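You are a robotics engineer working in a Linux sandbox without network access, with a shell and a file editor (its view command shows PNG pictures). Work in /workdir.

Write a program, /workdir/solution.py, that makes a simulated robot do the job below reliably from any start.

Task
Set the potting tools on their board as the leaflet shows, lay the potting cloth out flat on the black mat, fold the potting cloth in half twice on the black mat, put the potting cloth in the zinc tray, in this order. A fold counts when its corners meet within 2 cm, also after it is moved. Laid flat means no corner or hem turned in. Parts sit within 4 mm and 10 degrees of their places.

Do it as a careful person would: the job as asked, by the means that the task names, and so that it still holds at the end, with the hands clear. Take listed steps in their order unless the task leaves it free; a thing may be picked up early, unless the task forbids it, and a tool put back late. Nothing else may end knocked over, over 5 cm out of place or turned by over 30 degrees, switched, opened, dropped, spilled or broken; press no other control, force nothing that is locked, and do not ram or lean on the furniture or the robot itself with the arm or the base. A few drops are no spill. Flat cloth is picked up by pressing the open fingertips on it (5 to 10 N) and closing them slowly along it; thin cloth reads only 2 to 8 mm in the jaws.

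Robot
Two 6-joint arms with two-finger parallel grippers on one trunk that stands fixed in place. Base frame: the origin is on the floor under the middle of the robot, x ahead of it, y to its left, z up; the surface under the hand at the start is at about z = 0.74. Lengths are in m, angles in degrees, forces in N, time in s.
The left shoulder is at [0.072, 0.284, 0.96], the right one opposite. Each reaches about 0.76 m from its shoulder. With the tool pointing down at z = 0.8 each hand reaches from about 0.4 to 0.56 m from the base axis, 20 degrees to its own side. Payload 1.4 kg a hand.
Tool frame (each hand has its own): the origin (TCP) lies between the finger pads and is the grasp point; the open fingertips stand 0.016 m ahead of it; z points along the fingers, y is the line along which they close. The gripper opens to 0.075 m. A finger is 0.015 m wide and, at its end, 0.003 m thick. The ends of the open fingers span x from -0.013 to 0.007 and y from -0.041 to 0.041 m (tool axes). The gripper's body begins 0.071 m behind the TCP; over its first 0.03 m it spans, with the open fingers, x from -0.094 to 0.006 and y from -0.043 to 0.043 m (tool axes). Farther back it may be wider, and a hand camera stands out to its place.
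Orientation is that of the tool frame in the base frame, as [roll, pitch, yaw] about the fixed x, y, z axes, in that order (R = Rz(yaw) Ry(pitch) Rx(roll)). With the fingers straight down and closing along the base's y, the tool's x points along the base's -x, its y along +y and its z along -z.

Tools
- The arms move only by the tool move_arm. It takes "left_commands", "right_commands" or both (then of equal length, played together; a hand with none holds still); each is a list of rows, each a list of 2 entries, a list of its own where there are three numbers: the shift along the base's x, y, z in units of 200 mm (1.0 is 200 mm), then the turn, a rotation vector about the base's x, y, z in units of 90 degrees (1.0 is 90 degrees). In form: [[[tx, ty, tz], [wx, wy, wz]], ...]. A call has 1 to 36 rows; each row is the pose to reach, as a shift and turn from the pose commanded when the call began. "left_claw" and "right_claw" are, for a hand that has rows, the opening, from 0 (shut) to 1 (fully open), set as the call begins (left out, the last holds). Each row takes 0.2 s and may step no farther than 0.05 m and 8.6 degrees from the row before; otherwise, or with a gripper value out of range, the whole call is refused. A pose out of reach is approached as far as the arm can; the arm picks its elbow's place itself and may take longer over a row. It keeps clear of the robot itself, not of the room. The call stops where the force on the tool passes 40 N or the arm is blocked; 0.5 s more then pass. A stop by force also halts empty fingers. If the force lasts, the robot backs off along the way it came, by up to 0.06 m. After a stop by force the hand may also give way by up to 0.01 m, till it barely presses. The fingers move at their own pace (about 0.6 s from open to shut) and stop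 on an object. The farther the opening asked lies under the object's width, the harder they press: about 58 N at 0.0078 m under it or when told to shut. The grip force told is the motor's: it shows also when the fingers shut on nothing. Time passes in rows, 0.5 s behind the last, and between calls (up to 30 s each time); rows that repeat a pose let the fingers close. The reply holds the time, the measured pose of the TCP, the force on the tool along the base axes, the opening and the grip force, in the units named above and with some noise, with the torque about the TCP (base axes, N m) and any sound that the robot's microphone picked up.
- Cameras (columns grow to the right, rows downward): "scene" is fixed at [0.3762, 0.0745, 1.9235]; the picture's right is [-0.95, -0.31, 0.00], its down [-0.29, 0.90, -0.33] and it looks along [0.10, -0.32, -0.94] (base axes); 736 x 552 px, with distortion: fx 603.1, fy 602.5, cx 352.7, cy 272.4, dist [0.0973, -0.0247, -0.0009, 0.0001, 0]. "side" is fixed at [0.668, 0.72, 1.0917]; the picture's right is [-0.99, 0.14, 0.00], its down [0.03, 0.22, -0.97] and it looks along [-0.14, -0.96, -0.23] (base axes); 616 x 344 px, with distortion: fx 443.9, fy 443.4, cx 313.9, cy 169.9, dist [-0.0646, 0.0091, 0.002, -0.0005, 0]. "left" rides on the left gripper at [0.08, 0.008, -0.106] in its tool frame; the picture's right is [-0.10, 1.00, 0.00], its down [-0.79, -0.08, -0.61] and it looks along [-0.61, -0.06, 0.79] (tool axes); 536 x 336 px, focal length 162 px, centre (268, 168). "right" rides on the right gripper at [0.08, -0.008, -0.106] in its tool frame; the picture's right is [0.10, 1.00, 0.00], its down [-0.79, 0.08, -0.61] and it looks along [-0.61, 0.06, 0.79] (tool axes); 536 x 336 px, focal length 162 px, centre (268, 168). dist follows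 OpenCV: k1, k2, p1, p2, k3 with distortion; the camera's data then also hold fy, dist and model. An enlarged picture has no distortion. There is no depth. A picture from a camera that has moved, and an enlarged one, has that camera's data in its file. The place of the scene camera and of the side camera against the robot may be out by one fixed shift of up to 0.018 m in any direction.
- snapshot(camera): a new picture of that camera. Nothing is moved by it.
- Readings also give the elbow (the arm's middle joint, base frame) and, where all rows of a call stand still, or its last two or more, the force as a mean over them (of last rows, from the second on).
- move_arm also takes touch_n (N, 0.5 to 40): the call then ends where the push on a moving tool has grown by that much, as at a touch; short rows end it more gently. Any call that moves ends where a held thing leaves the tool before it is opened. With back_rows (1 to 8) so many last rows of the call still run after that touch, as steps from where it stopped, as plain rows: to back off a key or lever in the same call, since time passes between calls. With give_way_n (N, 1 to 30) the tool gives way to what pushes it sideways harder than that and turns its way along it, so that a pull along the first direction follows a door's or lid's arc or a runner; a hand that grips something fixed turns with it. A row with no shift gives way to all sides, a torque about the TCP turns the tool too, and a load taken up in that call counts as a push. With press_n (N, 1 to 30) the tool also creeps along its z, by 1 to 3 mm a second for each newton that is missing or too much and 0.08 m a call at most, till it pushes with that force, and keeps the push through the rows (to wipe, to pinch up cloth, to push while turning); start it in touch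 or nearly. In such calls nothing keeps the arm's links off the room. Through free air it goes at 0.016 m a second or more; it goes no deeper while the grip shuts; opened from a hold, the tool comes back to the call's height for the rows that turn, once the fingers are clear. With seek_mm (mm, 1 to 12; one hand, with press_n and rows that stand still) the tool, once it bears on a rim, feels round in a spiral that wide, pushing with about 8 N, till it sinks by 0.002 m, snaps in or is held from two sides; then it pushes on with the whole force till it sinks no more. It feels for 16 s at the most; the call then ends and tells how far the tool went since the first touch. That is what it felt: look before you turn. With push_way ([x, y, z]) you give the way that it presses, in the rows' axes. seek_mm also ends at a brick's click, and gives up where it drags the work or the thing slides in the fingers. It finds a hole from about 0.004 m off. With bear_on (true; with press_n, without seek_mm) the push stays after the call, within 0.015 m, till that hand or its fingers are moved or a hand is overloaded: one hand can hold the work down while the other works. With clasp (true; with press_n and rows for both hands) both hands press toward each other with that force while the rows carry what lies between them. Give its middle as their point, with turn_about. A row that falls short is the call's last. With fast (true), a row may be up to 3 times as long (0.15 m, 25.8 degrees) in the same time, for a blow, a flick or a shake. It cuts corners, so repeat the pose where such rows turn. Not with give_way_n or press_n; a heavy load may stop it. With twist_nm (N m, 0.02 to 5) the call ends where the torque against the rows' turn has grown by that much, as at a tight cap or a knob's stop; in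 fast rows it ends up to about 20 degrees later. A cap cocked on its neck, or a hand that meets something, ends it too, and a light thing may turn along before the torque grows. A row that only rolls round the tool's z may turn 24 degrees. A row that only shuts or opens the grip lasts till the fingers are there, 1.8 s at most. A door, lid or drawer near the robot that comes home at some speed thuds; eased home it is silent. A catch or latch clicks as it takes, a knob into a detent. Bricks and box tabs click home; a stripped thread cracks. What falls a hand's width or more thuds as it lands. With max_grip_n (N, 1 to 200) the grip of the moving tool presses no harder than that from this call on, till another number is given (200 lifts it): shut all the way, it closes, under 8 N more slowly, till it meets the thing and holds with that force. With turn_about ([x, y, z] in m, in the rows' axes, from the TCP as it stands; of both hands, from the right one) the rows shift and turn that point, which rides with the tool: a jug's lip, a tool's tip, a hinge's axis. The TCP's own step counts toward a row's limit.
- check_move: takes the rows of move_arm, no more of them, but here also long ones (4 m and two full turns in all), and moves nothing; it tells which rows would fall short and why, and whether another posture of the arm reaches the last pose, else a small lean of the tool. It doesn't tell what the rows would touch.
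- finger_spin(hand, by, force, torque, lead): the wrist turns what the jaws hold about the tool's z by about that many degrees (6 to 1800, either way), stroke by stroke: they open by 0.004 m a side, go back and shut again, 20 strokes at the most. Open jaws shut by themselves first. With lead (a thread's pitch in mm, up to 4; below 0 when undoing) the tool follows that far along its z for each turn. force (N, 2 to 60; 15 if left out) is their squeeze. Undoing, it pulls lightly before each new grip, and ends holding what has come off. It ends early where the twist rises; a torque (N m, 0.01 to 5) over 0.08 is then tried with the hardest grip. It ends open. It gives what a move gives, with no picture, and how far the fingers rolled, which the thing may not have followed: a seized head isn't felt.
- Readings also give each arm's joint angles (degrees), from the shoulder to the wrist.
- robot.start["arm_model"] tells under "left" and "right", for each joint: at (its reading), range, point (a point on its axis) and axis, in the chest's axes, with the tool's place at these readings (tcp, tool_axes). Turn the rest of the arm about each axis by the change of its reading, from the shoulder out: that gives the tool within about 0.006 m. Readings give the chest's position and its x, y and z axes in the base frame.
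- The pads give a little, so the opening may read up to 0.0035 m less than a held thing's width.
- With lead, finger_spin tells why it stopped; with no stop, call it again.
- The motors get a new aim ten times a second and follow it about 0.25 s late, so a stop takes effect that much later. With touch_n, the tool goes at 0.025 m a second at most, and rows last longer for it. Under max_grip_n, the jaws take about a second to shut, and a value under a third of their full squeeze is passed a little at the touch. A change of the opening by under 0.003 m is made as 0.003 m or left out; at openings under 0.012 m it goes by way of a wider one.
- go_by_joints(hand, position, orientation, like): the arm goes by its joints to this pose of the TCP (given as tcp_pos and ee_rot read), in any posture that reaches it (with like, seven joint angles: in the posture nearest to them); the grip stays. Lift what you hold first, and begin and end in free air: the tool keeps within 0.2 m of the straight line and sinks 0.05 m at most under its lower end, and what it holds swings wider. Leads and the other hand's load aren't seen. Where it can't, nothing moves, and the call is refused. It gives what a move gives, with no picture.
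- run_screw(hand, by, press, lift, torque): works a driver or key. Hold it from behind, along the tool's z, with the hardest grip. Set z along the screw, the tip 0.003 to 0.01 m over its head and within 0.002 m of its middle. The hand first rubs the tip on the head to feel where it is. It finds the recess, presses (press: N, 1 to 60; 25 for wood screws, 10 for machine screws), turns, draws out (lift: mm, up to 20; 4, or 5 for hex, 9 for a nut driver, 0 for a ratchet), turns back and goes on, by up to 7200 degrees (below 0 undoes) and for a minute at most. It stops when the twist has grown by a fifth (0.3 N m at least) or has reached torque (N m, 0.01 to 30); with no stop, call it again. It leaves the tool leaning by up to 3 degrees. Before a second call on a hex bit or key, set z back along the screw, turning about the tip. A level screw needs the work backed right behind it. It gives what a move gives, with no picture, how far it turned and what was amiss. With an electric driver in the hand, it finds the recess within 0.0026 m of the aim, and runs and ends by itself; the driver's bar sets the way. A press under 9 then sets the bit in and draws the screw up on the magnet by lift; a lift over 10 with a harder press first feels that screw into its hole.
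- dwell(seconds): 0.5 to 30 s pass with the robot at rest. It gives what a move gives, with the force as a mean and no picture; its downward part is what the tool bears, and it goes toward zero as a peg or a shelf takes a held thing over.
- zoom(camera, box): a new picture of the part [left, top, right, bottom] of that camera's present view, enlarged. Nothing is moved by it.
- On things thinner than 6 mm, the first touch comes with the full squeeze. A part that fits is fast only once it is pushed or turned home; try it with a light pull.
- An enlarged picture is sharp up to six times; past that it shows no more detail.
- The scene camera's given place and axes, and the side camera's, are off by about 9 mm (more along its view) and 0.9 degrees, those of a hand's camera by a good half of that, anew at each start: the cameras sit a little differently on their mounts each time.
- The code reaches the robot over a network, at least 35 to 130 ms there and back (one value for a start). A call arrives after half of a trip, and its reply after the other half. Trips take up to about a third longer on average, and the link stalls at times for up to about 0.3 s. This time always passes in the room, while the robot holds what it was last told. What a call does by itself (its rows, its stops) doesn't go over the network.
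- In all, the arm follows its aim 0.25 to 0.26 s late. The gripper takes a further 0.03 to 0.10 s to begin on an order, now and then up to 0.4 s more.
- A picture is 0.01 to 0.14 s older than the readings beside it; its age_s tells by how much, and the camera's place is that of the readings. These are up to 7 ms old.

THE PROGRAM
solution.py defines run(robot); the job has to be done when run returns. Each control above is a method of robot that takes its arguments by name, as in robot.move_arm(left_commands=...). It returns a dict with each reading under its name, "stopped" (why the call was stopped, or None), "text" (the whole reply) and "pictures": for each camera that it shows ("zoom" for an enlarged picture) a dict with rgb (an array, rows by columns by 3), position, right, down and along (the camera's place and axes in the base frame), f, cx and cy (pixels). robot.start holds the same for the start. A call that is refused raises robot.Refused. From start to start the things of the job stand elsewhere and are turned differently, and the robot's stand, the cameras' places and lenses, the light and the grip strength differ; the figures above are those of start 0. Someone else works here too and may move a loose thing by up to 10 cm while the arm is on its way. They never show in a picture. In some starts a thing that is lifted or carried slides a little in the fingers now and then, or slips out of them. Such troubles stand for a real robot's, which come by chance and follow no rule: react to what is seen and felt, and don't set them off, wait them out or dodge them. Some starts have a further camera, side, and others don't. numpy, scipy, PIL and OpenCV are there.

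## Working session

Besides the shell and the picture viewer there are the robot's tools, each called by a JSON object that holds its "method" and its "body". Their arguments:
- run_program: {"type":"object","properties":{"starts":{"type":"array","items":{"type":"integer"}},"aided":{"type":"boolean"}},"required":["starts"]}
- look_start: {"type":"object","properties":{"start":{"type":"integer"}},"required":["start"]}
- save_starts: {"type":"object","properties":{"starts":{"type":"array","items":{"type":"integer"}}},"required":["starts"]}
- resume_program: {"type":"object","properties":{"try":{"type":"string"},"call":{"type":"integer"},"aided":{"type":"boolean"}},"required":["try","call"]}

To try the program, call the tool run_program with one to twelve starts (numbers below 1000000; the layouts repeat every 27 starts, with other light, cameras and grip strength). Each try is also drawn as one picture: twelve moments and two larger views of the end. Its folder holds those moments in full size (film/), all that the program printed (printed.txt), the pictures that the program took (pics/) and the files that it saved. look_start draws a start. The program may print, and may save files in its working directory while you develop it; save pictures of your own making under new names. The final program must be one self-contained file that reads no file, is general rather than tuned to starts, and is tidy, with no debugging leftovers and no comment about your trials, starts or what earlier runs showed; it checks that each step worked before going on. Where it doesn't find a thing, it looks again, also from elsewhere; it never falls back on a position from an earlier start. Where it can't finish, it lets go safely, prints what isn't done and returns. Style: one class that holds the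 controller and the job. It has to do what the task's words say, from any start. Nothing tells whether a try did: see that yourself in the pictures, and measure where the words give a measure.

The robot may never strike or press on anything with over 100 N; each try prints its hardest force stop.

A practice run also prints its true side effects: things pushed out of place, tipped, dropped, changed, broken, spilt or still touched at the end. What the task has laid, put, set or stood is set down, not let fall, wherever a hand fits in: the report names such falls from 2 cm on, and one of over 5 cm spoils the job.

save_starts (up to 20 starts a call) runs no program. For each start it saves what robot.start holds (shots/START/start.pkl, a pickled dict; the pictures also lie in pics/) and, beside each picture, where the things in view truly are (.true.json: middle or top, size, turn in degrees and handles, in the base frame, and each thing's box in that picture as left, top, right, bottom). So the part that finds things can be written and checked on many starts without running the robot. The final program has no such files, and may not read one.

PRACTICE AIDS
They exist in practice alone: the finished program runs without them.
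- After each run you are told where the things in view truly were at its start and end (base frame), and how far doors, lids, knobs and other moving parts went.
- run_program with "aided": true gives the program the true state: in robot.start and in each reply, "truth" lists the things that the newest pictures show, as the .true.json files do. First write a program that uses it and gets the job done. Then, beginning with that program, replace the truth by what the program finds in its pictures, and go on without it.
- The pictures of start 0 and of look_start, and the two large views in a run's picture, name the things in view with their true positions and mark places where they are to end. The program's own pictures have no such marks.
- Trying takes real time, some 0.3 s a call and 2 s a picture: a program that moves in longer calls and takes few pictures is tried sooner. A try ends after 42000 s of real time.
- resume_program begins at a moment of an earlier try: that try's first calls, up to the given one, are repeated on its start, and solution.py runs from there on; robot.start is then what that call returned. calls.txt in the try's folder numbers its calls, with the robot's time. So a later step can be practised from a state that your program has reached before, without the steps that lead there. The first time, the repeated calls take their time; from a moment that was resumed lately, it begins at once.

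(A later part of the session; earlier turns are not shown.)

```bash
cd /workdir && cat src/g_arms.py
```

```text
class PottingJob:
    """Drives the two arms through the whole job."""

    def __init__(self, robot):
        self.robot = robot
        self.reading = robot.start
        self.errors = {h: np.zeros(len(ERROR_SPREAD)) for h in HANDS}
        self.band = {h: FRICTION_BAND.copy() for h in HANDS}
        self.aim = {h: self.motor_angles(h) for h in HANDS}
        self.sense = {h: np.zeros(6) for h in HANDS}
        self.aim_lost = dict.fromkeys(HANDS, True)
        self.lags = {h: [] for h in HANDS}
        self.gains = {name: colour_gain(p["rgb"]) for name, p in robot.start["pictures"].items()}
        self.scene, self.scene_pose = camera_of(robot.start["pictures"]["scene"]), None
        self.mat = self.board = self.tray = None
        self.poses, self.seated = {}, set()
        self.ground, self.heap = None, []

    # ------------------------------------------------------------ moving

    def motor_angles(self, hand):
        return solve_arm(hand, read_pose(self.reading, hand))[0]

    def where(self, hand):
        return true_pose(hand, self.errors[hand], self.motor_angles(hand), self.sense[hand])

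    def gap(self, hand):
        return self.reading[hand + "_finger_gap"]

    def angles_for(self, hand, T):
        """Motor angles that put the tool at these true poses, backlash aside, and their slack."""
        q, slack = solve_arm(hand, pose(p=-self.errors[hand][16:19]) @ T)
        q = q - joint_errors(self.errors[hand], q, 0.0)
        return q, np.minimum(slack + 0.07 * (slack > 0), np.minimum(q - JOINT_LOW, JOINT_HIGH - q).min(-1))

    def aims_along(self, hand, path):
        """Motor aims that lead each joint along a path through its friction band and backlash."""
        anchor, sense = self.motor_angles(hand), self.sense[hand].copy()
        play = self.errors[hand][6:12]
        lag = self.aim[hand] - anchor
        anchor = anchor + play * sense
        aims, senses = [], []
        for q in path:
            moving = np.abs(q - anchor) > 0.0015
            way = np.sign(q - anchor)
            band = self.band[hand] * friction_load(q)
            stuck = np.clip(lag * way, band, 1.6 * band) if len(path) == 1 else band
            lag, sense, anchor = np.where(moving, way * stuck, lag), np.where(moving, way, sense), np.where(moving, q, anchor)
            aims.append(np.clip(anchor - play * sense + lag, JOINT_LOW, JOINT_HIGH))
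            senses.append(sense)
        return aims, senses

    def regain_aim(self, hand):
        """Aims the motors where they stand: a stop or a pressing move leaves their aim unknown."""
        self.aim[hand], self.aim_lost[hand] = self.motor_angles(hand), False
        try:
            self.reading = self.robot.go_by_joints(hand=hand, position=self.reading[hand + "_tcp_pos"], like=self.reading[hand + "_joint angles"],
                                                   orientation=self.reading[hand + "_ee_rot"])
        except self.robot.Refused:
            self.aim_lost[hand] = True

    def next_rows(self, goals, stretch):
        """Takes as many motor aims off the list as make one call; gives the rows and the last aims."""
        last = {h: self.aim[h] for h in goals[0]}
        origins = {h: tool_pose(h, q) for h, q in last.items()}
        rows, before = {h: [] for h in last}, {h: np.zeros((2, 3)) for h in last}
        for _ in range(36):
            for parts in itertools.count(1):
                aims = {h: q + (goals[0][h] - q) / parts for h, q in last.items()}
                row = {h: pose_change(origins[h], tool_pose(h, q)) for h, q in aims.items()}
                if all((np.linalg.norm(row[h] - before[h], axis=1) <= stretch * ROW_LIMITS).all() for h in last):
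                    break
            last, before = aims, row
            for h in last:
                rows[h].append((row[h] / ROW_UNITS[:, None]).tolist())
            if parts == 1:
                goals.pop(0)
            if not goals or max(norm(r[1]) for r in row.values()) > 2.4:
                break
        return rows, last

    def play(self, paths, claws=None, still=1, free=False, **options):
        """Runs joint paths of one or both hands together; returns why it was stopped, or None."""
        for h in paths:
            if self.aim_lost[h] and "press_n" not in options:
                self.regain_aim(h)
        plans = {h: self.aims_along(h, p) for h, p in paths.items()}
        goals = [{h: plans[h][0][min(i, len(p) - 1)] for h, p in paths.items()} for i in range(max(map(len, paths.values())) + still)]
        start, stopped = {h: self.motor_angles(h) for h in paths}, None
        while goals and not stopped:
            rows, aims = self.next_rows(goals, 3 if options.get("fast") else 1)
            call = {h + "_commands": r for h, r in rows.items()}
            call.update({h + "_claw": float(np.clip(gap / FULL_GAP, 0, 1)) for h, gap in (claws or {}).items()})
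            self.reading, claws = self.robot.move_arm(**call, **options), None
            self.aim.update(aims)
            stopped = self.reading["stopped"]
        for h in paths:
            q, sense = self.motor_angles(h), plans[h][1][-1]
            self.aim_lost[h] = bool(stopped or "press_n" in options or self.aim_lost[h])
            moved = np.abs(q - start[h]) > 0.003
            self.sense[h] = np.where(moved, np.sign(q - start[h]) if stopped else sense, self.sense[h])
            if free and not self.aim_lost[h]:
                self.lags[h].append((self.aim[h] - q, ((q - start[h]) * sense > 0.02) * sense * friction_load(q)))
        return stopped

    def line(self, hand, goal, step=0.04, start=None):
        """Joint path of a straight move, one entry for each 0.2 s."""
        start = self.where(hand) if start is None else start
        count = math.ceil(max(norm(goal[:3, 3] - start[:3, 3]) / step, norm(turn_of(inverse(start) @ goal)) / 0.13, 1e-9))
        return list(self.angles_for(hand, np.array([blend(start, goal, (i + 1) / count) for i in range(count)]))[0])

    def swing(self, hand, goal, start=None):
        """Joint path with all joints turning evenly to these motor angles."""
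        start = self.motor_angles(hand) if start is None else start
        poses = [tool_pose(hand, start + (goal - start) * s) for s in np.linspace(0, 1, 9)]
        steps = [inverse(A) @ B for A, B in zip(poses, poses[1:])]
        count = math.ceil(8 * max(max(norm(S[:3, 3]) / 0.045, norm(turn_of(S)) / 0.136) for S in steps) + 1e-9)
        return [start + (goal - start) * (i + 1) / count for i in range(count)]

    def settle(self, hand, goal, within=0.0012, tries=4):
        """Nudges the tool until it rests at a pose; returns the distance left."""
        for _ in range(tries):
            now = self.where(hand)
            if norm(goal[:3, 3] - now[:3, 3]) < within and norm(turn_of(inverse(now) @ goal)) < 0.012:
                break
            if self.play({hand: [self.angles_for(hand, goal)[0]]}):
                break
        return norm(goal[:3, 3] - self.where(hand)[:3, 3])

    def set_jaws(self, hand, gap, rows=3, **options):
        return self.play({hand: [self.motor_angles(hand) + self.errors[hand][6:12] * self.sense[hand]]}, {hand: gap}, rows - 1, **options)

    # ------------------------------------------------------------ looking

    def picture(self, name, box=None):
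        """A developed picture with the camera at its best known pose and the robot blanked out."""
        if box is None:
            cam = camera_of(self.robot.snapshot(camera=name)["pictures"][name])
            if self.gains.get(name) is None:
                self.gains[name] = colour_gain(cam.rgb)
        else:
            cam = camera_of(self.robot.zoom(camera=name, box=[int(round(b)) for b in box])["pictures"]["zoom"])
        if name in HANDS:
            cam.angles, cam.sense = solve_arm(name, cam.T @ inverse(MOUNT[name]))[0], self.sense[name].copy()
            cam.T = true_pose(name, self.errors[name], cam.angles, cam.sense) @ true_mount(name, self.errors[name])
        elif self.scene_pose is not None:
            cam.T = self.scene_pose
        gain = self.gains[name]
        return cover(develop(cam, np.ones(3) if gain is None else gain), self.robot_mask(cam, name))

    def robot_mask(self, cam, name):
        mask = np.zeros(cam.rgb.shape[:2], np.uint8)
        paint_hull(mask, cam, box_corners(*PLATFORM))
        for hand in HANDS:
            T = cam.T @ inverse(true_mount(hand, self.errors[hand])) if hand == name else self.where(hand)
            for block in hand_blocks(self.gap(hand)):
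                paint_hull(mask, cam, apply(T, block))
            if hand != name:
                joints = np.vstack([SHOULDER[hand] - 0.08 * UP, arm_joints(hand, self.motor_angles(hand))])
                for a, b in zip(joints, joints[1:]):
                    paint_hull(mask, cam, np.vstack([box_corners(a, 0.035), box_corners(b, 0.035)]))
        return cv2.dilate(mask, np.ones((5, 5), np.uint8))

    def survey(self):
        """Finds mat, board and tray in the scene camera and fits that camera's pose to them."""
        cam = self.picture("scene")
        mat, board = find_mat(cam)[0], find_board(cam)[0]

        def views(v):
            c, b = moved_camera(cam, nudged(cam.T, v)), slid(board, v[9:])
            return [(c, slid(mat, v[6:9]), MAT_EDGES, None), (c, b, lambda: board_edges(c, b), None)]

        fit = fit_outlines(views, [0.015] * 3 + [0.012] * 3 + [0.02, 0.02, 0.05] * 2, (8, 5, 3, 2))
        self.scene_pose, self.mat, self.board = nudged(cam.T, fit.v), slid(mat, fit.v[6:9]), slid(board, fit.v[9:])
        self.tray = find_tray(moved_camera(cam, self.scene_pose))[0]
        return fit

    def sight_landmarks(self, hand, cam, reaches):
        """Fits the pose of a hand's camera to the mat and the board."""
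        T = true_pose(hand, self.errors[hand], cam.angles, cam.sense) @ true_mount(hand, self.errors[hand])

        def views(v):
            c = moved_camera(cam, nudged(T, v))
            return [(c, self.mat, MAT_EDGES, None), (c, self.board, lambda: board_edges(c, self.board), None)]

        fit = fit_outlines(views, np.repeat([0.06, 0.02], 3), reaches)
        return NS(hand=hand, angles=cam.angles, sense=cam.sense, covariance=fit.covariance, from_mat=inverse(self.mat) @ nudged(T, fit.v))

    def calibration_poses(self, hand, count):
        """Well spread postures, high over the table, from which the hand camera sees the mat's edges."""
        rng = np.random.default_rng(0)
        rim = apply(self.mat, MAT_EDGES[0].points[::6])
        options = []
        for _ in range(1500):
            p = np.r_[self.mat[:2, 3] + rng.uniform(-0.42, 0.42, 2), rng.uniform(0.94, 1.02)]
            out = heading(p - SHOULDER[hand])
            T = pose(hand_axes(out + rng.uniform(-1.6, 1.6), rng.uniform(0, 0.7), out + rng.uniform(-1.2, 1.2)), p)
            q, slack = solve_arm(hand, T)
            if slack < 0.1 or p[0] < 0.27 or SIDE[hand] * p[1] < -0.2 or abs(out) > 1.3 or not self.clear_of_leaflet(p, 0.14):
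                continue
            v = apply(inverse(T @ MOUNT[hand]), rim)
            n = v[:, :2] / np.maximum(v[:, 2:], 1e-3)
            seen = (np.abs(n[:, 0]) < 1.6) & (np.abs(n[:, 1]) < 1.0) & ((n[:, 1] < -0.1) | (np.abs(n[:, 0]) > 0.8))
            options.append((seen.mean(), q))
        options = np.array([q for _, q in sorted(options, key=lambda o: -o[0])[:max(3 * count, len(options) // 2)]])
        chosen, scale = [options[0]], np.array([1.5, 1.5, 1.0, 1.0, 1.5, 0.6])
        while len(chosen) < count:
            chosen.append(options[np.min([np.linalg.norm((options - c) * scale, axis=1) for c in chosen], 0).argmax()])
        route = [min(chosen, key=lambda q: q[0])]
        while len(route) < count:
            route.append(min((q for q in chosen if not any(q is r for r in route)), key=lambda q: np.abs(q - route[-1]).max()))
        return route

    def clear_of_leaflet(self, p, margin):
        return True if self.board is None else (apply(inverse(self.table_frame()), p)[0] < 0.27 - margin + 0.05)

    def table_frame(self):
        """The mat's pose turned so that its x points from the robot toward the back of the table."""
        across = unit(self.board[:2, 3] - self.tray[:2, 3])
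        yaw = heading(self.mat[:, 0])
        yaw += round(wrap(heading(across) - math.pi / 2 - yaw) / (math.pi / 2)) * math.pi / 2
        return flat_pose(*self.mat[:3, 3], yaw)

    def fit_arms(self, sightings, tips):
        """Fits both arms' errors and the place of the surveyed table to the hand cameras' poses and fingertip pixels."""
        size = len(ERROR_SPREAD)
        spread = np.r_[ERROR_SPREAD, ERROR_SPREAD, 0.025, 0.025, 0.02]
        noise = np.diag([0.004 ** 2] * 3 + [0.001 ** 2] * 3)
        whiten = [np.linalg.inv(np.linalg.cholesky(s.covariance + noise)) for s in sightings]

        def misses(w):
            errors, mat = dict(zip(HANDS, (w * spread)[:-3].reshape(2, size))), slid(self.mat, (w * spread)[-3:])
            mounts = {h: true_mount(h, errors[h]) for h in HANDS}
            out = [(project(NS(T=mounts[h], **HAND_LENS), TIP_CORNERS) - tips[h]).ravel() / 0.3 for h in HANDS]
            for s, W in zip(sightings, whiten):
                model = true_pose(s.hand, errors[s.hand], s.angles, s.sense) @ mounts[s.hand]
                out.append(W @ pose_change(mat @ s.from_mat, model)[::-1].ravel())
            return np.concatenate([w] + [miss / (1 + miss @ miss / 40) ** 0.35 for miss in out])

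        start = np.r_[self.errors["left"], self.errors["right"], 0, 0, 0] / spread
        result = optimize.least_squares(misses, start, method="lm", xtol=1e-4, ftol=1e-4)
        v = result.x * spread
        move = slid(self.mat, v[-3:]) @ inverse(self.mat)
        self.errors = dict(zip(HANDS, v[:-3].reshape(2, size)))
        self.scene_pose, self.mat, self.board, self.tray = (move @ T for T in (self.scene_pose, self.mat, self.board, self.tray))
        self.tip_miss = result.fun[len(spread):len(spread) + 8] * 0.3  # DEV
        return np.linalg.norm(result.fun[len(spread) + 8:].reshape(-1, 6), axis=1)

    def learn_friction(self, hand):
        lag, drive = (np.array(x) for x in zip(*self.lags[hand]))
        self.band[hand] = ((lag * drive).sum(0) + FRICTION_BAND) / ((drive ** 2).sum(0) + 1)

    def calibrate(self):
        """Each hand looks at the table from several postures; that gives its arm's errors and the scene camera's."""
        views = {hand: [] for hand in HANDS}
        for hand in HANDS:
            for q in self.calibration_poses(hand, 9):
                self.play({hand: self.swing(hand, q)}, still=4, free=True)
                views[hand].append(self.picture(hand))
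            self.park([hand])
            self.learn_friction(hand)
            self.gains[hand] = np.median([g for g in (colour_gain(cam.rgb) for cam in views[hand]) if g is not None], 0)
            for cam in views[hand]:
                cover(develop(cam, self.gains[hand]), cam.covered)
        tips = {hand: fingertip_pixels(hand, views[hand]) for hand in HANDS}
        for reaches in ((30, 20, 12, 7, 4, 2), (8, 4, 2)):
            sightings = [self.sight_landmarks(hand, cam, reaches) for hand in HANDS for cam in views[hand]]
            misses = self.fit_arms(sightings, tips)
        self.sightings = sightings  # DEV
        return misses
```

```bash
cd /workdir && cat src/k_items.py
```

```text
    # ------------------------------------------------------------ finding the potting tools

    def floor_under(self, points):
        inside = [distance_to(solid(T, (*half, 1.0)), points) < 0 for T, half in ((self.board, BOARD_HALF), (self.tray, TRAY_HALF))]
        return np.select(inside, [BOARD_Z, TRAY_Z], MAT_Z - 0.001)

    def hidden_by_items(self, cam, skip=None):
        mask = cam.covered.astype(np.uint8)
        for item in KIT:
            if item is not skip and item.name in self.poses:
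                for part in item.parts:
                    paint_hull(mask, cam, apply(self.poses[item.name], part.points))
        return cv2.dilate(mask, np.ones((5, 5), np.uint8))

    def fit_board(self, cam, board, spread, reaches, about=np.eye(4)):
        """Fits the board's pose to a picture; the spread is of its turn and shift about a place on it."""
        hidden = self.hidden_by_items(cam)

        def moved(v):
            return nudged(board @ about, v) @ inverse(about)

        fit = fit_outlines(lambda v: [(cam, moved(v), lambda: board_edges(cam, moved(v)), hidden)], spread, reaches, tolerance=1.3)
        fit.pose = moved(fit.v)
        return fit

    def track_furniture(self, cam):
        """Follows the board and the tray in a scene picture, in case they were moved."""
        level = [1e-5, 1e-5, 0.03, 0.01, 0.01, 1e-5]
        fit = self.fit_board(cam, self.board, level, (6, 3, 2))
        if fit.share < 0.6:
            board = find_board(cam)[0]
            fit = fit if board is None else max(fit, self.fit_board(cam, board, level, (6, 3, 2)), key=lambda f: f.good)
        log('   board share %.2f' % fit.share, np.round((fit.pose - self.board)[:2, 3] * 1e3, 1))  # DEV
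        self.board = fit.pose
        self.poses.update({item.name: self.board @ item.seat for item in KIT if item.name in self.seated})
        tray, score = find_tray(cam, self.tray)
        log('   tray score %.2f' % score, np.round((tray - self.tray)[:2, 3] * 1e3, 1))  # DEV
        self.tray = tray

    def map_ground(self, cam):
        """Maps how far each place round the mat lies from anything but bare mat or table, and boxes the heaped cloth."""
        grid = box_grid(self.mat[:2, 3], (0.6, 0.6), 0.01, MAT_Z)
        pixels = project(cam, grid).reshape(121, 121, 2)
        on_mat = (distance_to(solid(self.mat, (*MAT_HALF + 0.01, 1.0)), grid) < 0).reshape(121, 121)
        bare = np.maximum(sample(likeness(cam, "mat"), pixels) * on_mat, sample(likeness(cam, "table"), pixels)) > 0.4
        bare = ndimage.binary_closing(bare) & ((self.floor_under(grid) < MAT_Z) & (apply(inverse(self.table_frame()), grid)[:, 0] < 0.27)).reshape(121, 121)
        self.ground = NS(origin=grid[0, :2], room=ndimage.distance_transform_edt(bare) * 0.01)
        view, self.heap = self.look_at_cloth(), []
        if view is not None:
            middle, size, angle = cv2.minAreaRect(view.outline.astype(np.float32))
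            self.heap = [solid(flat_pose(*middle, MAT_Z, math.radians(angle)), (*np.maximum(np.array(size) / 2 - inset, 0), height), 0.04)
                         for inset, height in ((0.04, 0.04), (0.07, 0.075))]

    def search_area(self, middle):
        """An enlarged scene picture round a place, without the look-alikes on leaflet and tags, and the places in it."""
        places = box_grid(middle, (0.2, 0.2), 0.004)
        places[:, 2] = self.floor_under(places)
        cam = self.zoom_on("scene", box_corners([*middle, TABLE_Z + 0.06], [0.21, 0.21, 0.06]))
        mask, leaflet = cam.covered.astype(np.uint8), self.furniture()["leaflet"][0]
        paint_hull(mask, cam, apply(leaflet.T, box_corners([0, 0, 0], leaflet.half * [0.3, 0.9, 0.8])))
        for y in TAGS.values():
            paint_hull(mask, cam, apply(self.board, box_corners([TAG_X, y, 0], [*TAG_HALF + 0.002, 0])))
        return cover(cam, mask), places[np.abs(apply(inverse(self.table_frame()), places)[:, 0] - 0.1) < 0.35]

    def locate(self, item, areas):
        """Seeks an item where it last was, else all over the table; areas holds the pictures taken so far."""
        known = self.poses.pop(item.name, pose(self.poses.get("squeeze bottle", self.tray)[:3, :3], self.tray[:3, 3]))
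        first = self.tray if self.floor_under(known[:3, 3]) == TRAY_Z else known
        tiles = apply(self.table_frame(), box_grid((0.1, 0), (0.15, 0.72), 0.33))
        best = None
        for middle in [first[:3, 3], *sorted(tiles, key=lambda p: norm(p - known[:3, 3]))]:
            key = tuple(middle[:2].round(3))
            cam, places = areas[key] = areas.get(key) or self.search_area(middle[:2])
            others = [s for name, parts in self.item_solids().items() for s in parts if name in areas["found"] | self.seated]
            fit = seek_item(cam, item, places[np.min([distance_to(s, places) for s in others] + [np.ones(len(places))], 0) > 0.006], known)
            log('   seek', item.name, fit and '%.2f %.2f' % (fit.score, fit.share), dev_miss(self, item, fit and fit.pose))  # DEV
            best = fit if fit and (best is None or fit.score > best.score) else best
            if best and best.score > 0.55:
                break
        if best and best.score > 0.45:
            self.poses[item.name] = best.pose
            areas["found"].add(item.name)

    def review(self):
        """Looks over the whole table: board, tray, free ground and the items that are not yet in their seats."""
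        self.park()
        cam = self.picture("scene")
        self.track_furniture(cam)
        areas = {"found": set()}
        for item in sorted(KIT, key=lambda item: {"grey": 0, "pale": 2}.get(item.parts[0].colour, 1)):
            if item.name not in self.seated:
                self.locate(item, areas)
        self.map_ground(cam)

    def look_at_item(self, hand, item):
        """An item's pose as a hand's camera sees it near where it is expected, or None."""
        P = self.poses[item.name]
        for reach in (0.012, 0.04):
            cam = self.zoom_on(hand, apply(P, item.bulk)[:, None] + box_corners([0, 0, 0], reach + 0.004))
            fit = spot_item(cam, item, P, [0, 0, 8 * reach * (not item.upright), reach, reach, 0.004],
                            [0.004, 0.004, 0.002 if item.upright else 0.05, 0.006, 0.006, 0.003])
            log('   look', hand, '%.2f %.2f' % (fit.score, fit.share), np.round((fit.pose - P)[:3, 3] * 1e3, 1), dev_miss(self, item, fit.pose)); dev_pic(self, 'look', cam, item, fit.pose)  # DEV
            if fit.score > 0.35 and fit.share > 0.4:
                return flat_pose(*fit.pose[:3, 3], heading(fit.pose[:, 0]))
        return None

    def look_in_hand(self, hand, item, grasp):
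        """The tool's pose in the frame of the item that it holds, which may have slid in the fingers."""
        T = self.where(hand)
        P = T @ inverse(grasp)
        cam = develop(self.zoom_on(hand, apply(P, item.bulk)[:, None] + box_corners([0, 0, 0], 0.012)), self.gains[hand])
        fit = spot_item(cam, item, P, [0, 0.27, 0, 0.012, 0, 0.012], [0.01, 0.05, 0.02, 0.004, 0.0007, 0.003], T[:3, :3])
        log('   in hand %.2f %.2f' % (fit.score, fit.share), np.round(pose_change(P, fit.pose) @ T[:3, :3] * [[1e3], [57.3]], 1).tolist(), dev_miss(self, item, fit.pose)); dev_pic(self, 'held', cam, item, fit.pose)  # DEV
        self.poses[item.name] = fit.pose if fit.share > 0.35 else P
        return inverse(self.poses[item.name]) @ T

    def look_at_seat(self, hand, item):
        """The pose of an item's seat as a hand's camera sees it, or None if the board is not where it was."""
        cam = self.picture(hand)
        fit = self.fit_board(cam, self.board, [0.008, 0.008, 0.015, 0.005, 0.005, 0.003], (10, 6, 3, 2), item.seat)
        log('   seat %.2f %d' % (fit.share, fit.good), np.round(fit.v * np.repeat([57.3, 1e3], 3), 1), 'sd', np.round(np.sqrt(np.diag(fit.covariance))[3:] * 1e3, 1)); dev_pic(self, 'board', cam, item, fit.pose)  # DEV
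        return fit.pose @ item.seat if fit.share > 0.45 else None

    def sits_well(self, hand, item):
        """Whether a hand's camera shows an item in its seat."""
        seat = self.look_at_seat(hand, item)
        if seat is None:
            return False
        cam = self.zoom_on(hand, apply(seat, item.bulk)[:, None] + box_corners([0, 0, 0], 0.015))
        fit = spot_item(cam, item, seat, [0, 0, 0.09 * (not item.upright), 0.009, 0.009, 0.008], [0.02, 0.02, 0.03, 0.005, 0.005, 0.004])
        miss = pose_change(seat, fit.pose)
        log('   sits %.2f %.2f' % (fit.score, fit.share), np.round(miss @ seat[:3, :3] * [[1e3], [57.3]], 1).tolist(), dev_seat(self, item)); dev_pic(self, 'sits', cam, item, fit.pose)  # DEV
        return fit.share > 0.35 and norm(miss[0, :2]) < 0.0045 and miss[0, 2] < 0.0045 and norm(miss[1]) < 0.12

    # ------------------------------------------------------------ planning a tool's way

    def eased(self, hand, T, most=0.42):
        """Tool poses that lean outward, about the TCP, as little as brings them well within reach."""
        out = T[:, :3, 3] - SHOULDER[hand]
        axes = np.cross(out, UP) / np.linalg.norm(out[:, :2], axis=1, keepdims=True)
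        options = np.tile(T, (5, 1, 1, 1))
        for option, lean in zip(options, np.linspace(0, most, 5)):
            option[:, :3, :3] = Rotation.from_rotvec(lean * axes).as_matrix() @ T[:, :3, :3]
        ease = np.minimum(self.angles_for(hand, options)[1], 0.2) - 0.02 * np.arange(5)[:, None]
        return options[ease.argmax(0), np.arange(len(T))]

    def hover_over(self, hand, T):
        """Where a hand waits before it goes down to tool poses."""
        return self.eased(hand, (pose(p=0.05 * UP) @ T @ STAND_OFF).reshape(-1, 4, 4)).reshape(T.shape)

    def access_cost(self, hand, item, places, grasps):
        """What it costs a hand to come to an item and to leave it, for item poses that stand on one level."""
        T, floor = places @ grasps, self.floor_under(places[0, :3, 3])
        lifted = self.eased(hand, pose(p=0.04 * UP) @ T, item.sway)
        stations = np.concatenate([T, T @ blend(np.eye(4), STAND_OFF, 0.5), T @ STAND_OFF, self.hover_over(hand, T), lifted])
        slack, room = self.pose_quality(hand, stations, item.opening, (item.name, "table", OTHER[hand], "board" * int(floor == BOARD_Z)))
        body = hand_balls(item.opening)
        body = body[body[:, 2] < -0.025]
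        slack, room = slack.reshape(5, -1).min(0), room.reshape(5, -1).min(0)
        room = np.minimum(room, (placed(T, body[:, :3])[..., 2] - body[:, 3]).min(1) - floor - 0.004)
        return (1.5 * (1 + T[:, 2, 2]) + 5 * np.maximum(0.25 - slack, 0) + 100 * np.maximum(0.02 - room, 0)
                + 50 * ((slack < 0.03) | (room < 0.001)))

    def best_tilts(self, hand, item, P, grasps):
        """For each grasp, the cost of access to an item's pose, and that pose rolled as suits the hand best."""
        cost = self.access_cost(hand, item, np.repeat(P @ item.tilts, len(grasps), 0), np.tile(grasps, (len(item.tilts), 1, 1)))
        cost = cost.reshape(-1, len(grasps)) + 12 * item.tilts[:, 2, 1, None] ** 2
        return cost.min(0), P @ item.tilts[cost.argmin(0)]

    def plan_lift(self, hand, item, A, B, grasp):
        """Tool poses that swing an item from over one pose to over another, round or over what stands between; and their cost."""
        out = np.array([A, B])[:, :2, 3] - SHOULDER[hand][:2]
        bearing, radius = np.arctan2(out[:, 1], out[:, 0]), np.linalg.norm(out, axis=1)
        spin = np.diff(bearing + wrap(np.array([heading((P @ grasp)[:, 1]) for P in (A, B)]) - math.pi / 2 - bearing))[0]
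        s = np.pad(np.linspace(0, 1, 2 + int(max(norm(out[1] - out[0]) / 0.035, abs(spin) / 0.2))), 3, "edge")
        turns = np.array([pose(turn(spin * x * UP)) @ blend(A, pose(turn(-spin * UP)) @ B, x) for x in s])

        def tools(steps, detours):
            P, at = turns[steps], np.interp(s[steps], (0, 1), bearing)
            xy = SHOULDER[hand][:2] + ((np.interp(s[steps], (0, 1), radius) + detours[:, 0]) * [np.cos(at), np.sin(at)]).T
            P[:, :3, 3] = lift_to(xy, LIFT_Z + item.rest + detours[:, 1])
            return self.eased(hand, P @ grasp, item.sway), np.linalg.norm(xy[:, None] - SHOULDER[hand][:2] - out, axis=2).min(1)

        for detours in (DETOURS[:1], DETOURS):
            T, from_end = tools(np.repeat(np.arange(len(s)), len(detours)), np.tile(detours, (len(s), 1)))
            slack, room = self.pose_quality(hand, T, item.width, (item.name, OTHER[hand]), balls_at(apply(inverse(grasp), item.bulk), 0.002))
            wanted = np.minimum(0.004 + 0.3 * from_end, 0.018)
            costs = (np.maximum(0.15 - slack, 0) + 60 * np.maximum(wanted - room, 0) + 50 * (room < 0.4 * wanted)).reshape(len(s), -1)
            if costs.sum() < 0.1:
                break
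        route, cost = cheapest_route(costs + detours[:, 1], detours)
        chosen = ndimage.gaussian_filter1d(detours[route], 0.6, axis=0)
        chosen[[0, -1]] = 0
        moves = np.r_[True, (np.abs(np.diff(np.column_stack([s, chosen]), axis=0)) > 1e-3).any(1)]
        return list(tools(np.nonzero(moves)[0], chosen[moves])[0]), cost

    def relay_places(self, item):
        """Poses in which an item can be set down on free ground, and their costs."""
        spots = lift_to(self.ground.origin + 0.01 * np.argwhere(self.ground.room[::3, ::3] > 0.035) * 3, MAT_Z + item.rest)
        spots = spots[np.max([np.linalg.norm(spots - SHOULDER[h], axis=1) for h in HANDS], 0) < 0.72]
        S = level_poses(spots, np.radians(np.arange(0, 360, 20)))
        room = map_value(self.ground, self.ground.room, placed(S, item.bulk[::3])).min(1, initial=1)
        return S[room > 0.015], 25 * np.maximum(0.06 - room[room > 0.015], 0)

    def easiest_grasps(self, hand, S, grasps, ends, costs):
        """For each of the poses, which grasp looks easiest between there and its end pose, and a rough cost of that."""
        best = np.argsort(costs)[:14]
        T = S[:, None] @ grasps[best]
        q, slack = self.angles_for(hand, T)
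        slack = np.minimum(slack, self.angles_for(hand, pose(p=0.08 * UP) @ T)[1])
        swing = np.abs(q - self.angles_for(hand, ends[best] @ grasps[best])[0]) @ [0.5, 0.3, 0.3, 0.1, 0.3, 0.15]
        cost = costs[best] + swing + 5 * np.maximum(0.25 - slack, 0) + 50 * (slack < 0.03)
        return best[cost.argmin(1)], cost.min(1)

    def plan_move(self, item, holder=None, grasp=None, relay_cost=2.0):
        """The best next move of an item: into its seat, or to a place from where it can be brought there; or None."""
        P, seat = self.poses[item.name], self.board @ item.seat
        grasps = item.grasps if holder is None else grasp[None]
        takes = {h: self.best_tilts(h, item, P, grasps) for h in HANDS} if holder is None else {holder: (np.zeros(1), P[None])}
        gives = {h: self.best_tilts(h, item, seat, item.grasps) for h in HANDS}
        moves = []

        def consider(hand, k, target, cost, final):
            if cost < min([m.cost for m in moves] + [50]):
                way, more = self.plan_lift(hand, item, takes[hand][1][k], target, grasps[k])
                moves.append(NS(hand=hand, grasp=grasps[k], start=takes[hand][1][k], target=target, way=way, final=final, cost=cost + more))

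        for hand, (cost, _) in takes.items():
            more, ends = gives[hand] if holder is None else self.best_tilts(hand, item, seat, grasps)
            for k in np.argsort(cost + more)[:8]:
                consider(hand, k, ends[k], (cost + more)[k], True)
        S, ground = self.relay_places(item)
        pairs = [(a, b) for a in takes for b in HANDS if len(S) and takes[a][0].min() + gives[b][0].min() + relay_cost < min([m.cost for m in moves] + [50])]
        for first, second in pairs:
            (i, a), (k, b) = (self.easiest_grasps(first, S, grasps, *takes[first][::-1]), self.easiest_grasps(second, S, item.grasps, *gives[second][::-1]))
            order = np.argsort(a + b + ground)
            order = order[np.sort(np.unique(S[order, :2, 3].round(3), axis=0, return_index=True)[1])][:60]
            cost = (relay_cost + ground[order] + takes[first][0][i[order]] + gives[second][0][k[order]]
                    + self.access_cost(first, item, S[order], grasps[i[order]]) + self.access_cost(second, item, S[order], item.grasps[k[order]]))
            for c, n in sorted(zip(cost, order))[:6]:
                if c < min([m.cost for m in moves] + [50]):
                    consider(first, i[n], S[n], c + self.plan_lift(second, item, S[n], gives[second][1][k[n]], item.grasps[k[n]])[1], False)
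        return min((m for m in moves if m.cost < 50), key=lambda m: m.cost, default=None)

    # ------------------------------------------------------------ moving a tool

    def holds(self, hand, item):
        return abs(self.gap(hand) - item.width + 0.003) < 0.008

    def back_off(self, hand, T):
        """Draws the open hand back from a tool pose and up."""
        return self.follow({hand: [T @ STAND_OFF, self.hover_over(hand, T)]}, 0.03, still=0)

    def pick_item(self, item, move):
        """Looks at an item from close by and grips it; gives the tool's pose in the item's frame, or None."""
        hand, tilt = move.hand, inverse(self.poses[item.name]) @ move.start
        T = move.start @ move.grasp
        self.travel(hand, self.hover_over(hand, T), item.opening, still=0)
        for _ in range(3):
            self.follow({hand: [T @ STAND_OFF]}, 0.03, still=3)
            P = self.look_at_item(hand, item)
            if P is None or self.access_cost(hand, item, (P @ tilt)[None], move.grasp[None])[0] > 50:
                self.follow({hand: [self.hover_over(hand, T)]}, 0.03, still=0)
                return None
            change, self.poses[item.name] = pose_change(self.poses[item.name], P), P
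            T = P @ tilt @ move.grasp
            if norm(change[0]) < 0.012 and norm(change[1]) < 0.1:
                break
        near = T @ pose(p=-(0.035 if item.upright else 0.02) * UP)
        stopped = self.follow({hand: [near]}, 0.02)
        self.settle(hand, near, 0.0015, 2)
        if not (stopped or self.follow({hand: [T]}, 0.01)):
            self.settle(hand, T, 0.002, 2)
            reached = self.where(hand)
            self.work_jaws([hand], 0, 2, max_grip_n=item.force)
            log('   grip', hand, self.gap(hand), np.round(pose_change(T, reached) @ T[:3, :3] * [[1e3], [57.3]], 1).tolist())  # DEV
            if self.holds(hand, item):
                return move.grasp @ pose(p=(inverse(T) @ reached)[:3, 3] * [1, 0, 1])
        self.work_jaws([hand], item.opening)
        self.back_off(hand, T)
        return None

    def lower_item(self, hand, item, T):
        """Lowers the held item until it rests; tells whether it came down as far as this tool pose."""
        above = shifted(T, (0.014 if item.upright else 0.01) * UP)
        self.follow({hand: [above]}, 0.015)
        self.settle(hand, above, 0.001, 4)
        log('   above', np.round(pose_change(above, self.where(hand)) * [[1e3], [57.3]], 1).tolist())  # DEV
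        self.follow({hand: [shifted(T, -0.005 * UP)]}, 0.007, free=False, still=2)
        log('   down', np.round(pose_change(T, self.where(hand)) * [[1e3], [57.3]], 1).tolist(), self.reading[hand + '_ft_force'])  # DEV
        return self.where(hand)[2, 3] - T[2, 3] < 0.004

    def deliver(self, item, move, grasp):
        """Carries the held item where the move takes it and sets it down there."""
        hand = move.hand
        for _ in range(4):
            for way, step, still in (move.way[:1], 0.015, 1), (move.way[1:], 0.04, 4):
                if self.holds(hand, item):
                    self.follow({hand: way}, step, still=still)
                    self.poses[item.name] = self.where(hand) @ inverse(grasp)
            if not self.holds(hand, item):
                log('   LOST', self.gap(hand))  # DEV
                self.follow({hand: [shifted(self.where(hand), 0.06 * UP)]}, 0.03, still=0)
                return
            for _ in range(3):
                grasp = self.look_in_hand(hand, item, grasp)
                seat = self.look_at_seat(hand, item) if move.final else None
                if move.final and seat is None:
                    break
                target = seat @ inverse(self.board @ item.seat) @ move.target if move.final else move.target
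                T = target @ grasp
                if self.lower_item(hand, item, T) or not move.final:
                    return self.release(hand, item, target, T, move.final)
                self.follow({hand: [shifted(T, 0.025 * UP)]}, 0.015, still=3)
            self.track_furniture(self.picture("scene"))
            move = self.plan_move(item, hand, grasp) or move
        self.release(hand, item, move.target, move.target @ grasp, move.final)

    def release(self, hand, item, target, T, final):
        self.work_jaws([hand], item.opening)
        self.poses[item.name] = flat_pose(*target[:3, 3], heading(target[:, 0]))
        self.follow({hand: [T @ pose(p=-0.02 * UP)]}, 0.01, still=0)
        self.follow({hand: [T @ STAND_OFF]}, 0.025, still=3 * final)
        if final and self.sits_well(hand, item):
            self.seated.add(item.name)
        self.follow({hand: [self.hover_over(hand, T)]}, 0.03, still=0)

    def seat_item(self, item):
        """Brings an item into its seat, by way of a place on the table where no one hand reaches both."""
        relays, fresh = 0, False
        for _ in range(9):
            if item.name in self.seated:
                break
            if not fresh:
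                self.review()
            move = self.plan_move(item, relay_cost=2.0 + 2 * relays) if item.name in self.poses else None
            log('MOVE', item.name, move and dev_move(move), 't %.0f' % self.reading['clock'])  # DEV
            self.park([h for h in HANDS if move is None or h != move.hand])
            grasp = move and self.pick_item(item, move)
            if grasp is not None:
                self.deliver(item, move, grasp)
                relays += not move.final
            fresh = grasp is not None and not move.final and self.poses[item.name][2, 3] < MAT_Z + item.rest + 0.002
        return item.name in self.seated
```

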